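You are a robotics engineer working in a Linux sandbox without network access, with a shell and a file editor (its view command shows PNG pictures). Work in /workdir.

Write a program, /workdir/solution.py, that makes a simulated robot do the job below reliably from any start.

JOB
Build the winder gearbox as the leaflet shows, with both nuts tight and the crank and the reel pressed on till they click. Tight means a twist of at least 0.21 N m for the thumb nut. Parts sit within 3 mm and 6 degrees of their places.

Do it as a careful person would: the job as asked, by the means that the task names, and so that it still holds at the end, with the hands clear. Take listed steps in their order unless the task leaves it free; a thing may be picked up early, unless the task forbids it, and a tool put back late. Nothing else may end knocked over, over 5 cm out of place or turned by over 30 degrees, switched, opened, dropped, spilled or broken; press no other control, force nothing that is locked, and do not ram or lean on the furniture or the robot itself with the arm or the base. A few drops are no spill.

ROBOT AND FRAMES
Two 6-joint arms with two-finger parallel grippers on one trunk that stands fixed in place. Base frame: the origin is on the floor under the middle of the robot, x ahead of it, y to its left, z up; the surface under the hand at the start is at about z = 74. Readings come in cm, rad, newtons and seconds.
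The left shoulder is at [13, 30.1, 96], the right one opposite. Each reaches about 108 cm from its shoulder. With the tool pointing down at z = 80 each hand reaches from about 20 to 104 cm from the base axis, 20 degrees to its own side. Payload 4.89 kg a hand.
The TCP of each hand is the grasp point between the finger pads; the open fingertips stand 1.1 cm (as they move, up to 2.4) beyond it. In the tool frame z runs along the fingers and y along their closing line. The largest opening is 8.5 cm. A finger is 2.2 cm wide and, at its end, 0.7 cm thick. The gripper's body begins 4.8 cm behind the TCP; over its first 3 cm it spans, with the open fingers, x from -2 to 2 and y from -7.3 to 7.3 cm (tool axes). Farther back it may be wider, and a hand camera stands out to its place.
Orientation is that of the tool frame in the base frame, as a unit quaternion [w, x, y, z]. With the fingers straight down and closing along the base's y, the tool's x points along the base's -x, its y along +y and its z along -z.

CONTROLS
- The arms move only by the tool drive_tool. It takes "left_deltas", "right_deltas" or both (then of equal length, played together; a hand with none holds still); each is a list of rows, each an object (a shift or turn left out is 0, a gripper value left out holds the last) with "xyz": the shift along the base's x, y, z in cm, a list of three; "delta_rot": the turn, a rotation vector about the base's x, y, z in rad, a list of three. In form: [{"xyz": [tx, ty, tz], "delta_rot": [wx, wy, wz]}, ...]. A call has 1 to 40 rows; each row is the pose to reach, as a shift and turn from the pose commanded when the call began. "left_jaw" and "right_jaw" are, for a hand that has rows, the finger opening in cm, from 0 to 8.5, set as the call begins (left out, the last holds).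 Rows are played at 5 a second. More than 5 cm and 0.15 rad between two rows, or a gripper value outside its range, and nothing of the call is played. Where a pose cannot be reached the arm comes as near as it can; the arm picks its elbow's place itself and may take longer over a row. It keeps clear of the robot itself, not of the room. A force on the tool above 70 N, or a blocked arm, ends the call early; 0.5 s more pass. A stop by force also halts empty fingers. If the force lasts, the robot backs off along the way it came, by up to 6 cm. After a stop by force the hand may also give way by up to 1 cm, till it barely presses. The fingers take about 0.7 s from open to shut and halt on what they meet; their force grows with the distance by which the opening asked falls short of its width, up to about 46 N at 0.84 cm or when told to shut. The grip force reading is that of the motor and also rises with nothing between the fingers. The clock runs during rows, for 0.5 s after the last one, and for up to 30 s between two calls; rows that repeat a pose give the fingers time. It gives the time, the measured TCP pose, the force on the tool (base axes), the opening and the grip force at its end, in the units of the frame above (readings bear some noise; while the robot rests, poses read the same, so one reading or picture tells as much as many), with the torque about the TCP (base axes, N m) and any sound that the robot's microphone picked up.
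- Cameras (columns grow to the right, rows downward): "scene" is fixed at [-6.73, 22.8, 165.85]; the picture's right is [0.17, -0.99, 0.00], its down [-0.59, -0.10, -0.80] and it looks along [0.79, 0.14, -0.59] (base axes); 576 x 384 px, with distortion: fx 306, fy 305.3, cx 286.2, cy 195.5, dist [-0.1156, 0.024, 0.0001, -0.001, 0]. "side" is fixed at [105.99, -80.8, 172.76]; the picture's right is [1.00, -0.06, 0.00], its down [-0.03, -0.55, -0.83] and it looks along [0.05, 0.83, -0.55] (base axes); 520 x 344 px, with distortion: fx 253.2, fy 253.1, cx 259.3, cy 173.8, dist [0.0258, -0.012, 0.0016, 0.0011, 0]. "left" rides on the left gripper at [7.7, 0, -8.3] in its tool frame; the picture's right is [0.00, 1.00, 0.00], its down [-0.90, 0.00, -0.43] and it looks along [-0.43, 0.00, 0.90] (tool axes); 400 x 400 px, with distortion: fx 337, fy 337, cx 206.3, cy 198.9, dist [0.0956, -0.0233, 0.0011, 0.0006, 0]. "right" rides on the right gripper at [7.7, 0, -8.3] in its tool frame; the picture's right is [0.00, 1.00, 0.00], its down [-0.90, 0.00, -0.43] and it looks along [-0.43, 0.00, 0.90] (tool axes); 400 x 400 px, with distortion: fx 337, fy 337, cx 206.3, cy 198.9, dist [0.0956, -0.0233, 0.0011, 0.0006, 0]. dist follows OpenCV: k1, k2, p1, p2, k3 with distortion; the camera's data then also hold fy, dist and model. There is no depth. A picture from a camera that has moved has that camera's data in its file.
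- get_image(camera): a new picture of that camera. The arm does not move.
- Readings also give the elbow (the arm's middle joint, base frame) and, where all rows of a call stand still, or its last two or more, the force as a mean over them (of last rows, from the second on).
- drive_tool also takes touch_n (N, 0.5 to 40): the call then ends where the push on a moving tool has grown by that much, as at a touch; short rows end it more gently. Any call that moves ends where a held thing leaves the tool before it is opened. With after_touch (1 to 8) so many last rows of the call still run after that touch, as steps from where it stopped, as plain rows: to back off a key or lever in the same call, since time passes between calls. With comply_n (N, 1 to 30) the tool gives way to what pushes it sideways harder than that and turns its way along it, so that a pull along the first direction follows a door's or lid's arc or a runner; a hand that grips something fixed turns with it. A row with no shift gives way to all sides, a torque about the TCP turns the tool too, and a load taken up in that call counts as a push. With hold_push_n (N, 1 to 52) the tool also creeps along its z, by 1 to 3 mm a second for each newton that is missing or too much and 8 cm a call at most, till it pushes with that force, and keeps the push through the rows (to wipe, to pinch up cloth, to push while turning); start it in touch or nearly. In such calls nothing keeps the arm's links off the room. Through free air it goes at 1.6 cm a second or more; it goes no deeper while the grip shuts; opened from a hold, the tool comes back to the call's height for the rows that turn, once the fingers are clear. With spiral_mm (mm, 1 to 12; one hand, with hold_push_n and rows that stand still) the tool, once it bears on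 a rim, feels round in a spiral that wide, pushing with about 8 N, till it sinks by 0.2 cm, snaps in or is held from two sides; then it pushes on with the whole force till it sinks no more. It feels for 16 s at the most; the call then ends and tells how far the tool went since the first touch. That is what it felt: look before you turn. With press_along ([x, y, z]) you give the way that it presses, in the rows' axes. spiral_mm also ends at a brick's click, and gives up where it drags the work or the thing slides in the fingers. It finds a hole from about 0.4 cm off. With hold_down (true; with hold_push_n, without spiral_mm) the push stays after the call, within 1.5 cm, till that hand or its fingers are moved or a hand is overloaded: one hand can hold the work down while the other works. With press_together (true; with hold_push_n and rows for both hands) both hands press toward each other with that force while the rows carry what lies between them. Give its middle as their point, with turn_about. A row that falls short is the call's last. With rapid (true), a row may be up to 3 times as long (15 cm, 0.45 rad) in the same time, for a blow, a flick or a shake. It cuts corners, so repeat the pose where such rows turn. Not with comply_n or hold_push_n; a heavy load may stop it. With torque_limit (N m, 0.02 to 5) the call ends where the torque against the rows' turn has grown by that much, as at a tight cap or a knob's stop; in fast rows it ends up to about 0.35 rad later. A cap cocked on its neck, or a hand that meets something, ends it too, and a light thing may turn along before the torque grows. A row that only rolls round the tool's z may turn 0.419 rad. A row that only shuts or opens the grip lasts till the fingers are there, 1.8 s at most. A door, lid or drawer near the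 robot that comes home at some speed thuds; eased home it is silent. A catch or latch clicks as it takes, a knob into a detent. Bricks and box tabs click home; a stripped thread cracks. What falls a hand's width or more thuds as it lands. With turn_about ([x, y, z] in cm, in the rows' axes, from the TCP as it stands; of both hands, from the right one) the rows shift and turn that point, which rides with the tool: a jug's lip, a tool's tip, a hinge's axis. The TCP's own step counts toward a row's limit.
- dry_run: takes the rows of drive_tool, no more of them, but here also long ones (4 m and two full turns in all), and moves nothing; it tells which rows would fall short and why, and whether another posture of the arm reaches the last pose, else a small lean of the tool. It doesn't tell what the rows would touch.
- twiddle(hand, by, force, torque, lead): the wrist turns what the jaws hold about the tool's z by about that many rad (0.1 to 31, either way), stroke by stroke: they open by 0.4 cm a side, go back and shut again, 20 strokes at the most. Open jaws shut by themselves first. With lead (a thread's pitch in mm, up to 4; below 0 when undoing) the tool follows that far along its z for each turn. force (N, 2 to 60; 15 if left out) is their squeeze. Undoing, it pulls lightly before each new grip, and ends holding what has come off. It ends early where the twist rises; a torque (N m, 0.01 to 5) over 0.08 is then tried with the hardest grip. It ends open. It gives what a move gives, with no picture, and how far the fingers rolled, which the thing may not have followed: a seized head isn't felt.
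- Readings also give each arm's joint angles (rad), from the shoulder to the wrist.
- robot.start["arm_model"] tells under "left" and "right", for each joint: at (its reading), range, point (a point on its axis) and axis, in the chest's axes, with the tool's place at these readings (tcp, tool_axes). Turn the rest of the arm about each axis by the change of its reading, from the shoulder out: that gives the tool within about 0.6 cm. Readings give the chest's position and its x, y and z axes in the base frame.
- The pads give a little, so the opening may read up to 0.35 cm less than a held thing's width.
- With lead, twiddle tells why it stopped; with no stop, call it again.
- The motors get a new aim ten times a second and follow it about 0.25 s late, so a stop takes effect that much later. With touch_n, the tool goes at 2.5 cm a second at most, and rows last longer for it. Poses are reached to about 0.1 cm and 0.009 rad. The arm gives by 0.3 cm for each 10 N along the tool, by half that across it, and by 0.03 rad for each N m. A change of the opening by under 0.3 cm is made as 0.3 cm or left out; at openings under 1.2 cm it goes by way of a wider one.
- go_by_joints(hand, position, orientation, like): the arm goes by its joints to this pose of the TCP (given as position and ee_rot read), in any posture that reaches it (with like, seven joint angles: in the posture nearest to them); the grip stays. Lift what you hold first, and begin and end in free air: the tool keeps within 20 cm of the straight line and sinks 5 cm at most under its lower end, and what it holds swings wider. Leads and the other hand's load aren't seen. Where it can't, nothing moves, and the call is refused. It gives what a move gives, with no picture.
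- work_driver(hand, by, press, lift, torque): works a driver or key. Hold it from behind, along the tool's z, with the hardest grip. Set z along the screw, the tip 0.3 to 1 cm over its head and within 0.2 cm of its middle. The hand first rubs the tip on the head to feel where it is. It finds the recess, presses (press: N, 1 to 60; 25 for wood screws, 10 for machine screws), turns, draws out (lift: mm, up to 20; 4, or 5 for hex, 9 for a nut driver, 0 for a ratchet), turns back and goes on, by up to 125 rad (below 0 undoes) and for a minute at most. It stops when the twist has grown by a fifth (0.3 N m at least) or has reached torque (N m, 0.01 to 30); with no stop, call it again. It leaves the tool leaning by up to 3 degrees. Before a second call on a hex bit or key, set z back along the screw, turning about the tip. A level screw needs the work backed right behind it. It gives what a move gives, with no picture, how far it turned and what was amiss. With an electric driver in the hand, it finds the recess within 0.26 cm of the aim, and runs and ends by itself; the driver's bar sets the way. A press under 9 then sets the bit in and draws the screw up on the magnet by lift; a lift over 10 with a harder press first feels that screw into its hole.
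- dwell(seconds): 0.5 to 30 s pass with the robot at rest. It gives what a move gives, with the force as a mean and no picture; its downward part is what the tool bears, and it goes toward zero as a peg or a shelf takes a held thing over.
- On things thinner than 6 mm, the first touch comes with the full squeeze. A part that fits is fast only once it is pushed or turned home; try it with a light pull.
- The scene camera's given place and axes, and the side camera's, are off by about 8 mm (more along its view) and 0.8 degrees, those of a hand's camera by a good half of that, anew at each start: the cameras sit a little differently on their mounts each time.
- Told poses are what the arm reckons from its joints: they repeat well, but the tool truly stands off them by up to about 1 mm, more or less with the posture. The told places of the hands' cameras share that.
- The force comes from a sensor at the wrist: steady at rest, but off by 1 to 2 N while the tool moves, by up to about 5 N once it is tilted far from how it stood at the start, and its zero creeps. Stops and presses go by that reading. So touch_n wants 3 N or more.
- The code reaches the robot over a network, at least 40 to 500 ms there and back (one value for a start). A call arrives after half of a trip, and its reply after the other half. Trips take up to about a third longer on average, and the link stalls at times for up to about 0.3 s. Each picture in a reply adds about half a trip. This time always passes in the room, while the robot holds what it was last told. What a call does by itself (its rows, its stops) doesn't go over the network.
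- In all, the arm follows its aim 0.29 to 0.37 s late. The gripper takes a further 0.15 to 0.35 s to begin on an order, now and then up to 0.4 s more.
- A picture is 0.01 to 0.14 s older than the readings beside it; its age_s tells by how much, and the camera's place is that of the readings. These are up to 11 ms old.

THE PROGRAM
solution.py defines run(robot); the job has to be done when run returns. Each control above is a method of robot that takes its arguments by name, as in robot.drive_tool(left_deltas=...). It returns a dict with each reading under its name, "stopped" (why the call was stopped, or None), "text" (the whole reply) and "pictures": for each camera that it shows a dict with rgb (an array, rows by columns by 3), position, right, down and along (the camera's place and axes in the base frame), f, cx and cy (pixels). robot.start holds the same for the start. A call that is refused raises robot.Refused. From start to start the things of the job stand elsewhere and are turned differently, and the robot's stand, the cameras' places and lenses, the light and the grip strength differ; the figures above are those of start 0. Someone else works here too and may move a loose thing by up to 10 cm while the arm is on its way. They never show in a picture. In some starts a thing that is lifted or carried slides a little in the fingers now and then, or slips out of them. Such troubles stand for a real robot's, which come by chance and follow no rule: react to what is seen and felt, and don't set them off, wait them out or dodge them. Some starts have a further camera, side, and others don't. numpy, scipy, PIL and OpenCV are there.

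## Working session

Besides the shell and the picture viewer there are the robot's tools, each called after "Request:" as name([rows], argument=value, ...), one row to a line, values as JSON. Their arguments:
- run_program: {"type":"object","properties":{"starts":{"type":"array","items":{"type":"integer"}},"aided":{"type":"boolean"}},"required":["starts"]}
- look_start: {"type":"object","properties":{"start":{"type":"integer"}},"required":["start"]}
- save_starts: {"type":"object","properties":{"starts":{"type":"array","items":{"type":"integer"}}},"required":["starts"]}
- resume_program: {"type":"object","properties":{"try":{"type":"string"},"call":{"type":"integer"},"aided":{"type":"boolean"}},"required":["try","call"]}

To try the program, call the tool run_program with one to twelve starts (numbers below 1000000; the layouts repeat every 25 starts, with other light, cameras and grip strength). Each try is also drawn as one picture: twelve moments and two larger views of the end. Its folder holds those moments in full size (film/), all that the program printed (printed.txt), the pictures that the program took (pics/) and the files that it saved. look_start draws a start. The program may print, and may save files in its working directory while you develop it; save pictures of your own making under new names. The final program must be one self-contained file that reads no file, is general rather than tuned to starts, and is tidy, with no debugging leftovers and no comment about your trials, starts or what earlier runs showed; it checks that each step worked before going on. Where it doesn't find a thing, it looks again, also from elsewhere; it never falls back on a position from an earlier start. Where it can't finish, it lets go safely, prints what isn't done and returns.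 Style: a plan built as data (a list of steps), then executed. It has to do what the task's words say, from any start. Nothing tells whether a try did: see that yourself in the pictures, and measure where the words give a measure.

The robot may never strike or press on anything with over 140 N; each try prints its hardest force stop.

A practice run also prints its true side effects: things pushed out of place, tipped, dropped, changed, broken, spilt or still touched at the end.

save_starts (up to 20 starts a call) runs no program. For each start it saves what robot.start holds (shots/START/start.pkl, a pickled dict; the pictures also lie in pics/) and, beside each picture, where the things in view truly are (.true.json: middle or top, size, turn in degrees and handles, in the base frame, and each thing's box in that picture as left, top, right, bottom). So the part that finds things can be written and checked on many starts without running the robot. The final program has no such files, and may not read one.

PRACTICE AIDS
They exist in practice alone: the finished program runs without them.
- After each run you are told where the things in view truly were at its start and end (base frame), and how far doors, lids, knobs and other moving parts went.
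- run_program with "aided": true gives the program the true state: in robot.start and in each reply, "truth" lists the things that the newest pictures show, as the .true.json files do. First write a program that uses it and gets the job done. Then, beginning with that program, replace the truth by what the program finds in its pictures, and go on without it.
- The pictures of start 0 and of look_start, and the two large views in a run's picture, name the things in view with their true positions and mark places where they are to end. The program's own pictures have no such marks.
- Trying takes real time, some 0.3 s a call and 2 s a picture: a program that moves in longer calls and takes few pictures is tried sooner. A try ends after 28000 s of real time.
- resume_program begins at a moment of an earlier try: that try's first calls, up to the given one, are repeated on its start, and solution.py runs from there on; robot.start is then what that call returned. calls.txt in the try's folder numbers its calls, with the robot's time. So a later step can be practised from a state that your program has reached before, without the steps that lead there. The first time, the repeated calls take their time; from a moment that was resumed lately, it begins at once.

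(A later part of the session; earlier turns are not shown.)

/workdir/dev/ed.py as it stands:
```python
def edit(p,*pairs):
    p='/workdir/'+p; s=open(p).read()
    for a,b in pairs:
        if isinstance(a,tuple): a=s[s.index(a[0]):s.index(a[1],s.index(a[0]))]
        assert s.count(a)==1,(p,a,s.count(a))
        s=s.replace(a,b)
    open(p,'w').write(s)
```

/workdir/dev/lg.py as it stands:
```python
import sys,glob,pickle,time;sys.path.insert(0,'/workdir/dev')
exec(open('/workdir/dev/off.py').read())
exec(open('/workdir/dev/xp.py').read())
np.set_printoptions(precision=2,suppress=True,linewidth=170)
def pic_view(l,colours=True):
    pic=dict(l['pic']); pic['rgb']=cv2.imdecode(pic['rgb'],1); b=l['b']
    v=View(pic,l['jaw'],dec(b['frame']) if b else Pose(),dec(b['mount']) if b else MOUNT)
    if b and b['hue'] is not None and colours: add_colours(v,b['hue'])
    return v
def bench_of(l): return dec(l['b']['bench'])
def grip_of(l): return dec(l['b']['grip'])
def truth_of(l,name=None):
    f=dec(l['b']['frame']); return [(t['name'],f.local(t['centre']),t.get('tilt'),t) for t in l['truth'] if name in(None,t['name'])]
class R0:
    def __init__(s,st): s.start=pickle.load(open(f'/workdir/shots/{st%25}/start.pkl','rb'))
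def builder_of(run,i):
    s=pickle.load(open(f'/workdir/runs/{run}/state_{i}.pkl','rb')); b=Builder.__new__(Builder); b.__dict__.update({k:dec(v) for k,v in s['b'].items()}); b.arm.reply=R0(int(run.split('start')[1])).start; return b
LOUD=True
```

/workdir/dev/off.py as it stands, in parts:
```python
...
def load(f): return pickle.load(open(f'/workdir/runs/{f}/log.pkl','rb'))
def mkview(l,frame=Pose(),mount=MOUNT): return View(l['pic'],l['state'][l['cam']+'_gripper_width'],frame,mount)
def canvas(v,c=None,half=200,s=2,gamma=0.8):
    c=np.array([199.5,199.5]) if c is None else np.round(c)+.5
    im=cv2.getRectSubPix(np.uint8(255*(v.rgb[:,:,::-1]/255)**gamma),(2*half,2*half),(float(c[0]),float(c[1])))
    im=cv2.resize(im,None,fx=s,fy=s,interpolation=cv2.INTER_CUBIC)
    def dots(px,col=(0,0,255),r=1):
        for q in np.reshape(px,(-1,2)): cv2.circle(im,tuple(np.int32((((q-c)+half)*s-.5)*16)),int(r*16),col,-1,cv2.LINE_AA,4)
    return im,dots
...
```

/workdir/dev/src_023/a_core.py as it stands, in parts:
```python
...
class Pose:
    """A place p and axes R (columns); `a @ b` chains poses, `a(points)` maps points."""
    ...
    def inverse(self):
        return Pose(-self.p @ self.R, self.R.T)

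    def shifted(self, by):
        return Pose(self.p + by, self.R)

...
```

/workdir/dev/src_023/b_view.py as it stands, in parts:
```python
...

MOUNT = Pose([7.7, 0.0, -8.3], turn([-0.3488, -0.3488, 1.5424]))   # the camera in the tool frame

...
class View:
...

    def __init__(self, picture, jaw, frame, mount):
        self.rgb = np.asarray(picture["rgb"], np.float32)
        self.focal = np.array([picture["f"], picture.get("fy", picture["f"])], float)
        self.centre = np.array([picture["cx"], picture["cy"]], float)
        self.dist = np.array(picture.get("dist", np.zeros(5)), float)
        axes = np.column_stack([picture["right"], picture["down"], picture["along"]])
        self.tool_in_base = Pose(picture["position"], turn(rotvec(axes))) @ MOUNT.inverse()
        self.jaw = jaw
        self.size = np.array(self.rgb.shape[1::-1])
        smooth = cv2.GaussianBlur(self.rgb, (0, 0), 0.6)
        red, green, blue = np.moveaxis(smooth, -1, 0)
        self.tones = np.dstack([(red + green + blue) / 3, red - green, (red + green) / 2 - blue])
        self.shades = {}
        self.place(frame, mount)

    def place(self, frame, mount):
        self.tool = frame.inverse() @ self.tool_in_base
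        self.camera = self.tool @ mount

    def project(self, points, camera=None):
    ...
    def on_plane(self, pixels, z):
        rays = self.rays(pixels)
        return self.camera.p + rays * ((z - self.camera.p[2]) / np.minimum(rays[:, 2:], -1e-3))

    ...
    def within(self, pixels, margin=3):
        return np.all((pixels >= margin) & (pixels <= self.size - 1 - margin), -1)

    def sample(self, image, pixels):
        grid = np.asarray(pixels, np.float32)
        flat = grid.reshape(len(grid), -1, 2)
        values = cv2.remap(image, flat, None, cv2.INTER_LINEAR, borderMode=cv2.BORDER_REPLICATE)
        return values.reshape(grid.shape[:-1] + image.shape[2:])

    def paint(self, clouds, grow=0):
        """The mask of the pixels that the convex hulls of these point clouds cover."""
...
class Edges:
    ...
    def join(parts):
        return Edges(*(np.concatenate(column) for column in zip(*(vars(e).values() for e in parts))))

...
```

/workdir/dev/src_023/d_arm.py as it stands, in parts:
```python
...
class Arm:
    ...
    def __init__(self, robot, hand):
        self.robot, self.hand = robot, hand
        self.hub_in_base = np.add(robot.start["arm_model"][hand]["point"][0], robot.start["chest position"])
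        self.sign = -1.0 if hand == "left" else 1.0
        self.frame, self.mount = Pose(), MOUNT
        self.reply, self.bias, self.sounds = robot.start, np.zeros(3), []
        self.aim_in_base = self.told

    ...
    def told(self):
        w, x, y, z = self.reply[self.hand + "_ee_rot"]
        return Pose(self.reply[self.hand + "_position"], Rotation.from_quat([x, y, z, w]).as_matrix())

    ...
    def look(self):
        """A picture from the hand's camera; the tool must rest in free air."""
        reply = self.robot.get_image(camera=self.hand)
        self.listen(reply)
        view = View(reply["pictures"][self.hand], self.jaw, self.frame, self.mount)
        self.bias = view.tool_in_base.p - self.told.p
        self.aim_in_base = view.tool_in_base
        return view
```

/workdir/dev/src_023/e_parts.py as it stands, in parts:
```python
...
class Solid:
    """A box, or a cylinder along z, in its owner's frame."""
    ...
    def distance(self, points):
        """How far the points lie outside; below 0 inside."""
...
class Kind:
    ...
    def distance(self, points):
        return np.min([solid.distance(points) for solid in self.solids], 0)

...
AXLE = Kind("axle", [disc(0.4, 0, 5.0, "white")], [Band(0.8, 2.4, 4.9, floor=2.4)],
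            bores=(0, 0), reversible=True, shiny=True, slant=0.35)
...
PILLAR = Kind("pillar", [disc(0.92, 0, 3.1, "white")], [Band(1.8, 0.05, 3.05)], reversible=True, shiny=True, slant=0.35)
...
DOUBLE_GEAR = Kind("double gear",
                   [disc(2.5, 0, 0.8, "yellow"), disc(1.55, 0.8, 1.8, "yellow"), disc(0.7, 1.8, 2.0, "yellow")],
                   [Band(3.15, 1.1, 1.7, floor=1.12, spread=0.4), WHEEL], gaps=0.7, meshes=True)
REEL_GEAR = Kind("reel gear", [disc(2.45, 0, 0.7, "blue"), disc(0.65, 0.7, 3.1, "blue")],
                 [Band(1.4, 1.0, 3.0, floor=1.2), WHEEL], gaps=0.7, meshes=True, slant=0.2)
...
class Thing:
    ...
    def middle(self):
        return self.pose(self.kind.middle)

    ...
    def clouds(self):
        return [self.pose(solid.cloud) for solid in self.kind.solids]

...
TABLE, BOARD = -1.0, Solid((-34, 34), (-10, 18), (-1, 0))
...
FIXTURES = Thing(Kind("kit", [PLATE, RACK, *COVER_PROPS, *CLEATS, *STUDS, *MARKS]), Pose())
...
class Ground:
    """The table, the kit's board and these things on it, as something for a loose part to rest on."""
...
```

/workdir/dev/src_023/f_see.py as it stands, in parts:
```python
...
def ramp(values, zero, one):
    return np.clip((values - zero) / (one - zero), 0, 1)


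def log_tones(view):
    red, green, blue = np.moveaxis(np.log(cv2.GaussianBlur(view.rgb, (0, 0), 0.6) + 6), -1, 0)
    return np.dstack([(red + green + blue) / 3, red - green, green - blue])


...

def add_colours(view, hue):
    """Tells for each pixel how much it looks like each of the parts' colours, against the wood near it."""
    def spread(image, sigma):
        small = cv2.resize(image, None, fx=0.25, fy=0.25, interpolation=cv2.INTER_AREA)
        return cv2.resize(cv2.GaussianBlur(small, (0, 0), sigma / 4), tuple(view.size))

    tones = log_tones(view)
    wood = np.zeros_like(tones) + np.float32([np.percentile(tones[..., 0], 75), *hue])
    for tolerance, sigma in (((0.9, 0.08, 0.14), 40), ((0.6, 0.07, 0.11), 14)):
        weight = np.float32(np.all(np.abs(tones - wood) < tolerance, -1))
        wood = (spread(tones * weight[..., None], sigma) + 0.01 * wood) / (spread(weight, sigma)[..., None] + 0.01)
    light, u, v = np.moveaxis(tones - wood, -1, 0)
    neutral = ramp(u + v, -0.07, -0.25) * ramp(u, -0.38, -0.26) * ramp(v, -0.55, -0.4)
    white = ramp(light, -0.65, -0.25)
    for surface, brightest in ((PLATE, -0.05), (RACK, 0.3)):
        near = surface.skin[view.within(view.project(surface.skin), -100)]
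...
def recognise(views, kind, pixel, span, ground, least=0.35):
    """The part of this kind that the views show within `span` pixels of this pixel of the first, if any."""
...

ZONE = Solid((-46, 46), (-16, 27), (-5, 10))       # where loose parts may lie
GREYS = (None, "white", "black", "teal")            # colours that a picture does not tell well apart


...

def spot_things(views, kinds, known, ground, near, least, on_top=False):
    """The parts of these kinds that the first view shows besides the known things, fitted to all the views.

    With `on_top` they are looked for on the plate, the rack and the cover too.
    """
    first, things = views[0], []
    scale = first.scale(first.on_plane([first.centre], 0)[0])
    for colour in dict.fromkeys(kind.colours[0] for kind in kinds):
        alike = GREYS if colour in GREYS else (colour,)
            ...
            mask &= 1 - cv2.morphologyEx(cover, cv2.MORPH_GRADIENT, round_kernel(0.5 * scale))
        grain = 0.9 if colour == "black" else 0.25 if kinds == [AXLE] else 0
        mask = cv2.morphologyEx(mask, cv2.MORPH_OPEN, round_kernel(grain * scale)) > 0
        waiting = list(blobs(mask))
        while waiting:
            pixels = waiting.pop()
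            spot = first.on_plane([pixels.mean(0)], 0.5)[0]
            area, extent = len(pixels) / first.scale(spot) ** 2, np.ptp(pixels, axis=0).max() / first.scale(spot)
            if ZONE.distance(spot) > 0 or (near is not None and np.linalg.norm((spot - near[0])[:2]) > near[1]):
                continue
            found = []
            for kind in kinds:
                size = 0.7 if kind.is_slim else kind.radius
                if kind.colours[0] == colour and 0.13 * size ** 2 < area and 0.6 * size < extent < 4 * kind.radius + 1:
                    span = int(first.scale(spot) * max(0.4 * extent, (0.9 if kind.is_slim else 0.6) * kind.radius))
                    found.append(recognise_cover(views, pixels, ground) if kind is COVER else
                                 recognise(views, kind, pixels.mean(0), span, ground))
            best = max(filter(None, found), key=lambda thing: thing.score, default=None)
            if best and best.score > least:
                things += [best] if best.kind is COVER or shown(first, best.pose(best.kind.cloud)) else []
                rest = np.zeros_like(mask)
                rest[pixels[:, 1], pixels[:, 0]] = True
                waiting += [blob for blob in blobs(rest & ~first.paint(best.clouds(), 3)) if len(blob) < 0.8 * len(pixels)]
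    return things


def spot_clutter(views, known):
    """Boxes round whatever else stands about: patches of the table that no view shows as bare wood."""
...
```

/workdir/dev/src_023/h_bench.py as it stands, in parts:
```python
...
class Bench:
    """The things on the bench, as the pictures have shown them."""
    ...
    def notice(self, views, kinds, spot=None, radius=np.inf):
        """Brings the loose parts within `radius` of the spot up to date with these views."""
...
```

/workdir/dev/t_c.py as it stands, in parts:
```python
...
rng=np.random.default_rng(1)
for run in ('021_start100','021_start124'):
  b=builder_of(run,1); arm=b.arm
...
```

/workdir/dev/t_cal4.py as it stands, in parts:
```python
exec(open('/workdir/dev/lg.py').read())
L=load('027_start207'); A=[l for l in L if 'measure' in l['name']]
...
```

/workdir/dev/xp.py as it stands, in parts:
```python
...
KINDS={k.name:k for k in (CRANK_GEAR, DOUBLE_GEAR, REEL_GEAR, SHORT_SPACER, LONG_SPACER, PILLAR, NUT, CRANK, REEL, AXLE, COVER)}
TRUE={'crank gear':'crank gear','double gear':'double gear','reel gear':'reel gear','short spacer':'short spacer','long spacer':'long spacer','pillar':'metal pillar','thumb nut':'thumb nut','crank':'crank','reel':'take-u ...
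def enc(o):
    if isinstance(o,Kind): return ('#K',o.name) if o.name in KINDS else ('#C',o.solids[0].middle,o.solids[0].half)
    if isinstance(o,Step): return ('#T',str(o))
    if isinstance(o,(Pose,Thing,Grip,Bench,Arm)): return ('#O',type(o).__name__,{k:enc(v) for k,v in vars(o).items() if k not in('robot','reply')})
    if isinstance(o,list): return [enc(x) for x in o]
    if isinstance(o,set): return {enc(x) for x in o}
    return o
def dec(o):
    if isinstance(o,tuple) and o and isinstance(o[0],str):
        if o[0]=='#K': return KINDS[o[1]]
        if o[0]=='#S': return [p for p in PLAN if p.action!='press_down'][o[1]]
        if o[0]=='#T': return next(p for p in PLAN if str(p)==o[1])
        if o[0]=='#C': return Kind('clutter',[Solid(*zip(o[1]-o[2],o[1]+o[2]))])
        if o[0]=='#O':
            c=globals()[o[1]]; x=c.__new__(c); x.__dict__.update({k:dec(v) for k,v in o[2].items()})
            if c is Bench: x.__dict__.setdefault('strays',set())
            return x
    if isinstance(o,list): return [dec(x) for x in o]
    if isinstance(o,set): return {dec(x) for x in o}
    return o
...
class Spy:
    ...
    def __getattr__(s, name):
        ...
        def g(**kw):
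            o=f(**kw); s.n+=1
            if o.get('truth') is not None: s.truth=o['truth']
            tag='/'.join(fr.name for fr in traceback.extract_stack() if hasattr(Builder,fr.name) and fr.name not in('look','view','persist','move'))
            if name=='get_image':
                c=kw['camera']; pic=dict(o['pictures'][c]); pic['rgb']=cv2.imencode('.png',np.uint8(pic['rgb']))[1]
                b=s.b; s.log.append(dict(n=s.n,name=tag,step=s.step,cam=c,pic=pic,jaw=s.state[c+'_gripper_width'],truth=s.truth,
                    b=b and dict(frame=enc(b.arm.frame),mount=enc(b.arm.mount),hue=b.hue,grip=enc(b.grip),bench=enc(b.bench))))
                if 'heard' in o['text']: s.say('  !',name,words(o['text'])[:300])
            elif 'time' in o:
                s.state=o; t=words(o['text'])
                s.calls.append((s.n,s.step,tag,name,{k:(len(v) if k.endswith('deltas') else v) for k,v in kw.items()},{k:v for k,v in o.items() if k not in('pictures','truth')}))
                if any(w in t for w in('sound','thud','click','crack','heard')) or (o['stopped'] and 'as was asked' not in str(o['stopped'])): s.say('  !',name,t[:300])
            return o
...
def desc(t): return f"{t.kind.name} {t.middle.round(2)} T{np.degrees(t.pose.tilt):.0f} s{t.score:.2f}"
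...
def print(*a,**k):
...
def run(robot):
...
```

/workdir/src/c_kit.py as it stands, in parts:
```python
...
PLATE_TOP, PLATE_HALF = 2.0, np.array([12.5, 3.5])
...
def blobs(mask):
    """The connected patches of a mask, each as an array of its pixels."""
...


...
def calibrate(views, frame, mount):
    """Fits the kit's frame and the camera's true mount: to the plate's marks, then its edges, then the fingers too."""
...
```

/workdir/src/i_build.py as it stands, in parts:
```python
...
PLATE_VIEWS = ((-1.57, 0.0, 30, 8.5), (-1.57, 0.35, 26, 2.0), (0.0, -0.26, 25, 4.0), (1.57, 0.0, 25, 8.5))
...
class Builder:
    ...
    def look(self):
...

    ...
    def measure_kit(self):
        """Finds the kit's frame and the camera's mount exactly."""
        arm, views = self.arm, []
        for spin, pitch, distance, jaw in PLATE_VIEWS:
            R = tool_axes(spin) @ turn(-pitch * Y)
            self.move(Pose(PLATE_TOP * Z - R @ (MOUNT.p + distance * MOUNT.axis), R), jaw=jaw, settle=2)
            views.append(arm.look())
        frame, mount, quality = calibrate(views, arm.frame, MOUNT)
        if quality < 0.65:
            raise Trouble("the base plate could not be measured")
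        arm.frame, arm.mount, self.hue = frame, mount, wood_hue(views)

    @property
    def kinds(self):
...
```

```bash
cd /workdir; python3 - <<'E'
exec(open('dev/ed.py').read())
edit('src/b_view.py',
("def __init__(self, picture, jaw, frame, mount):","def __init__(self, picture, jaw, frame, mount, told_mount):"),
("@ MOUNT.inverse()","@ told_mount.inverse()"),
("# the camera in the tool frame","# the camera's usual place on the tool"))
edit('src/d_arm.py',
("        self.frame, self.mount = Pose(), MOUNT\n","        self.frame, self.mount, self.told_mount = Pose(), MOUNT, MOUNT\n"),
("self.jaw, self.frame, self.mount)","self.jaw, self.frame, self.mount, self.told_mount)"))
edit('src/i_build.py',
("        arm, views = self.arm, []\n","        arm, views, offset = self.arm, [], np.zeros(3)\n"),
("""            views.append(arm.look())
""","""            views.append(arm.look())
            offset += arm.bias @ arm.told.R / len(PLATE_VIEWS)
        if np.linalg.norm(offset) > 0.14:       # the readings put this camera off the usual place
            arm.told_mount = arm.told_mount.shifted(offset)
            for view in views:
                view.tool_in_base = view.tool_in_base @ Pose(-offset)
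"""),
("calibrate(views, arm.frame, MOUNT)","calibrate(views, arm.frame, arm.told_mount)"))
edit('src/f_see.py',
(("def log_tones(view):","def add_colours"),'''def log_tones(view, hue=(-9, -9)):
    """Brightness, red against green and green against blue; a red that is cut off at the top counts as that of wood."""
    smooth = cv2.GaussianBlur(view.rgb, (0, 0), 0.6)
    red, green, blue = np.moveaxis(np.log(smooth + 6), -1, 0)
    red = red + ramp(smooth[..., 0], 243, 251) * np.maximum(green + hue[0] - red, 0)
    return np.dstack([(red + green + blue) / 3, red - green, green - blue]).astype(np.float32)


def wood_hue(views):
    """The board's hue in this camera, from the cast that it gives the grey plate."""
    spots = np.array([[x, y, PLATE_TOP] for x in range(-9, 10) for y in (-1.5, 1.5, 2.5)])
    samples = []
    for view in views:
        pixels = view.project(spots)
        samples += list(view.sample(log_tones(view), pixels)[view.within(pixels) & (pixels[:, 1] < 250)])
    return np.median(samples, 0)[1:] + [0.16, 0.26]


'''),
("    tones = log_tones(view)\n    wood","    tones = log_tones(view, hue)\n    wood"),
("ZONE = Solid((-46, 46), (-16, 27), (-5, 10))       # where loose parts may lie\n","""ZONE = Solid((-46, 46), (-16, 27), (-5, 10))       # where loose parts may lie
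INLAND = Solid((-44, 44), (-13, 24), (-5, 10))     # where neither the floor nor the leaflet is behind them
"""),
("""            if ZONE.distance(spot) > 0 or (near""","""            if colour in GREYS[:3] and extent > 8:
                inland = INLAND.distance(first.on_plane(pixels, 0)) < 0
                if not inland.all():
                    waiting += blobs(mask_of(first, pixels[inland]))
                    continue
            if ZONE.distance(spot) > 0 or (near"""),
(("                rest = np.zeros_like(mask)\n","    return things\n"),"""                rest = mask_of(first, pixels) & ~first.paint(best.clouds(), 3)
                waiting += [blob for blob in blobs(rest) if len(blob) < 0.8 * len(pixels)]
"""),
("def spot_things(",'''def mask_of(view, pixels):
    mask = np.zeros(view.size[::-1], bool)
    mask[pixels[:, 1], pixels[:, 0]] = True
    return mask


def spot_things('''))
edit('dev/xp.py',("mount=enc(b.arm.mount),hue","mount=enc(b.arm.mount),tm=enc(b.arm.told_mount),hue"),("            if c is Bench: x.__dict__.setdefault('strays',set())\n","            if c is Bench: x.__dict__.setdefault('strays',set())\n            if c is Arm: x.__dict__.setdefault('told_mount',MOUNT)\n"))
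edit('dev/lg.py',("dec(b['mount']) if b else MOUNT)","dec(b['mount']) if b else MOUNT,dec(b['tm']) if b and 'tm' in b else MOUNT)"))
edit('dev/off.py',("frame,mount)\ndef canvas","frame,mount,MOUNT)\ndef canvas"))
E
cat > dev/t_sv.py <<'E'
# re-run the first survey of logged runs; list truths not found and false finds.  usage: t_sv.py glob...
exec(open('/workdir/dev/lg.py').read())
from multiprocessing import Pool
def one(run):
    try: L=load(run)
    except Exception: return ''
    S=[l for l in L if l['name']=='survey/survey'][:8]; M=[l for l in L if 'measure' in l['name']][-4:]
    if len(S)<8: return ''
    V=[pic_view(l,False) for l in M]; [v.place(dec(S[0]['b']['frame']),dec(S[0]['b']['mount'])) for v in V]; hue=wood_hue(V)
    B=Bench(); kinds=list(KINDS.values()); V=[]; t0=time.process_time()
    for l in S: v=pic_view(l,False); add_colours(v,hue); V.append(v); B.notice([v],kinds)
    T={(n,tuple(np.round(c))):(n,c,tl) for l in S for n,c,tl,_ in truth_of(l) if n in TRUE.values() and 'axle' not in n}; o=[]; hit=[]
    for n,c,tl in T.values():
        m=[t for t in B.loose if TRUE[t.kind.name]==n and np.linalg.norm(t.middle-c)<1.5]; hit+=m
        if not m or m[0].score<.66: o.append(f"{n[-9:]}{c[:2].round().astype(int).tolist()}T{tl}"+(f"s{m[0].score:.2f}" if m else 'MISSED'))
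    F=[t for t in B.loose if t not in hit and t.kind is not AXLE]; C=spot_clutter(V,[FIXTURES]+B.loose)
    on=lambda t:BOARD.distance(t.middle*[1,1,0])<1
    return f"{run.split('start')[1]}: "+' '.join(o)+f" F{len(F)}"+''.join(f" [{t.kind.name[:9]}{t.middle[:2].round().astype(int).tolist()}{t.score:.2f}]" for t in F if t.score>.66 or on(t))+''.join(f" C{t.middle[:2].round().tolist()}" for t in C if on(t))
runs=[r.split('/')[-1] for g in sys.argv[1:] for r in sorted(glob.glob('/workdir/runs/'+g))]
with Pool(2) as p: print(' | '.join(filter(None,p.map(one,runs,1))))
E
time python3 dev/t_sv.py '027_*' '021_*'
```

```text
200:  F6 | 204:  F6 [thumb nut[21, 13]0.54] [thumb nut[12, -8]0.52] | 206:  F6 | 207:  F7 [reel[10, 22]0.87] [crank[27, -3]0.84] | 209:  F6 [thumb nut[13, 17]0.53] | 213: reel gear[-36, 7]T15s0.65 F8 [pillar[-33, 5]0.72] [pillar[-33, 6]0.71] [short spa[-39, 9]0.67] [thumb nut[13, 18]0.50] | 214:  F6 | 217:  F5 [thumb nut[28, 11]0.49] | 220:  F7 [thumb nut[16, 17]0.49] | 223:  F5 | 224:  F7 [reel[6, 20]0.87] [crank[28, -7]0.86] | 241:  F7 [double ge[-41, 22]0.67] [crank gea[-25, -9]0.60] [thumb nut[15, 17]0.45] | 100: uble gear[-35, 4]T16MISSED e-up reel[-4, 19]T16s0.63 F6 [double ge[-34, 3]0.52] [thumb nut[-2, 19]0.47] | 104:  F5 [thumb nut[21, 13]0.52] | 106:  F4 [reel[22, 20]0.84] [crank[33, 9]0.81] | 109:  F4 [thumb nut[13, 18]0.52] | 111:  F7 | 113: reel gear[-36, 7]T15MISSED F10 [pillar[-36, 13]0.69] [pillar[-33, 6]0.66] [pillar[-33, 5]0.64] [thumb nut[13, 18]0.50] [pillar[15, 18]0.46] | 114: al pillar[-9, -13]T90MISSED F8 [short spa[-10, -12]0.69] [pillar[13, 18]0.60] | 116:  F5 [thumb nut[15, 18]0.50] | 117:  F4 [thumb nut[27, 11]0.48] | 120:  F7 [thumb nut[16, 18]0.52] | 124:  F4 [pillar[-29, -7]0.60]
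real	5m40.745s
user	10m39.936s
sys	0m1.899s
```

```bash
cd /workdir; cat > dev/t_e.py <<'E'
exec(open('/workdir/dev/lg.py').read())
cols=[]
for run,c,kind in (('021_start113',(-36,7,1),REEL_GEAR),('021_start100',(-35,4,.5),DOUBLE_GEAR),('021_start114',(-9.5,-13,0),PILLAR)):
    L=load(run); c=np.array(c,float); S=[l for l in L if l['name']=='survey/survey'][:8]; M=[l for l in L if 'measure' in l['name']][-4:]
    V=[pic_view(l,False) for l in M]; [v.place(dec(S[0]['b']['frame']),dec(S[0]['b']['mount'])) for v in V]; hue=wood_hue(V)
    for l in S:
        v=pic_view(l,False)
        if not v.within(v.project(c),15): continue
        add_colours(v,hue); px=v.project(c); im,d=canvas(v,px,50,2); cut=lambda k: cv2.resize(cv2.getRectSubPix(np.uint8(255*v.colours[k]),(100,100),tuple(np.round(px)+.5)),None,fx=2,fy=2)
        cols.append(np.vstack([im,np.dstack([cut('white'),cut('wood')//2,cut(kind.colours[0])])])); t=recognise([v],kind,px,15,Ground([]),.1); print(run,t and desc(t),[desc(t) for t in spot_things([v],[kind],[FIXTURES],Ground([]),(c,5),.3)])
cv2.imwrite('/tmp/a.png',np.hstack(cols))
E
python3 dev/t_e.py
```

```text
021_start113 reel gear [-35.61   6.83   1.32] T17 s0.73 ['reel gear [-35.59   6.82   1.35] T17 s0.73']
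021_start113 reel gear [-34.09   6.22   2.77] T68 s0.49 ['reel gear [-34.09   6.22   2.77] T68 s0.50']
021_start113 reel gear [-34.49   6.29   1.82] T37 s0.58 ['reel gear [-34.5   6.3   1.8] T37 s0.58']
021_start100 double gear [-35.33   3.79   0.68] T21 s0.69 ['double gear [-35.34   3.8    0.66] T21 s0.69']
021_start100 double gear [-34.9    3.71   1.12] T30 s0.56 ['double gear [-34.93   3.72   1.11] T29 s0.58']
021_start100 double gear [-33.42   2.87   1.71] T37 s0.52 ['double gear [-33.75   3.07   1.27] T39 s0.52']
021_start114 pillar [ -9.38 -12.92  -0.08] T90 s0.63 ['pillar [ -9.38 -12.92  -0.08] T90 s0.64']
```

View /tmp/a.png

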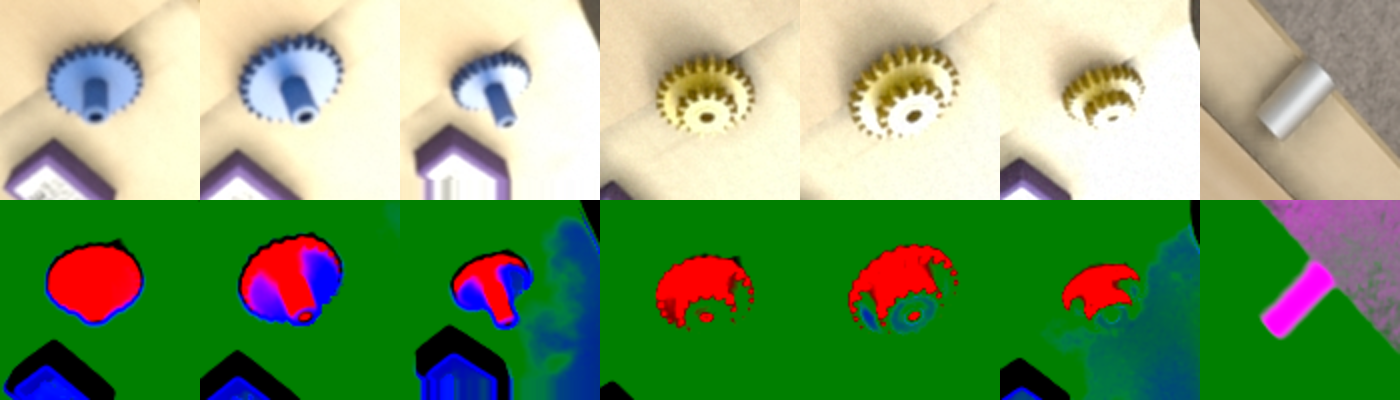

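```bash
cd /workdir; ls src dev; wc -l src/*.py
```

```text
dev:
a.png
b.png
ba.py
bot1.py
bx.sh
c.png
cal.pkl
cl.py
crops.py
ed.py
env.py
ex1.py
ex2.py
ex3.py
fing.py
fing2.py
fit.pkl
kin.py
lg.py
lib0.py
m1.py
m2.py
m3.py
m4.py
m5.py
m6.py
m7.py
m8.py
mont.py
off.py
ov.py
src_015
src_018
src_021
src_023
t1.py
t_a.py
t_ax.py
t_ax2.py
t_ax3.py
t_ax4.py
t_ax5.py
t_b.py
t_c.py
t_cal.py
t_cal2.py
t_cal3.py
t_cal4.py
t_col.py
t_cr.py
t_d.py
t_e.py
t_g2.py
t_grasp.py
t_hand.py
t_ins.py
t_left.py
t_low.py
t_moved.py
t_rec.py
t_slip.py
t_sur.py
t_sv.py
t_teal.py
t_teal2.py
tr.sh
tune.py
xp.py

src:
a_core.py
b_view.py
c_kit.py
d_arm.py
e_parts.py
f_see.py
g_grasp.py
h_bench.py
i_build.py
z_run.py
   98 src/a_core.py
  149 src/b_view.py
  138 src/c_kit.py
  150 src/d_arm.py
  202 src/e_parts.py
  416 src/f_see.py
  198 src/g_grasp.py
   51 src/h_bench.py
  507 src/i_build.py
   17 src/z_run.py
 1926 total
```

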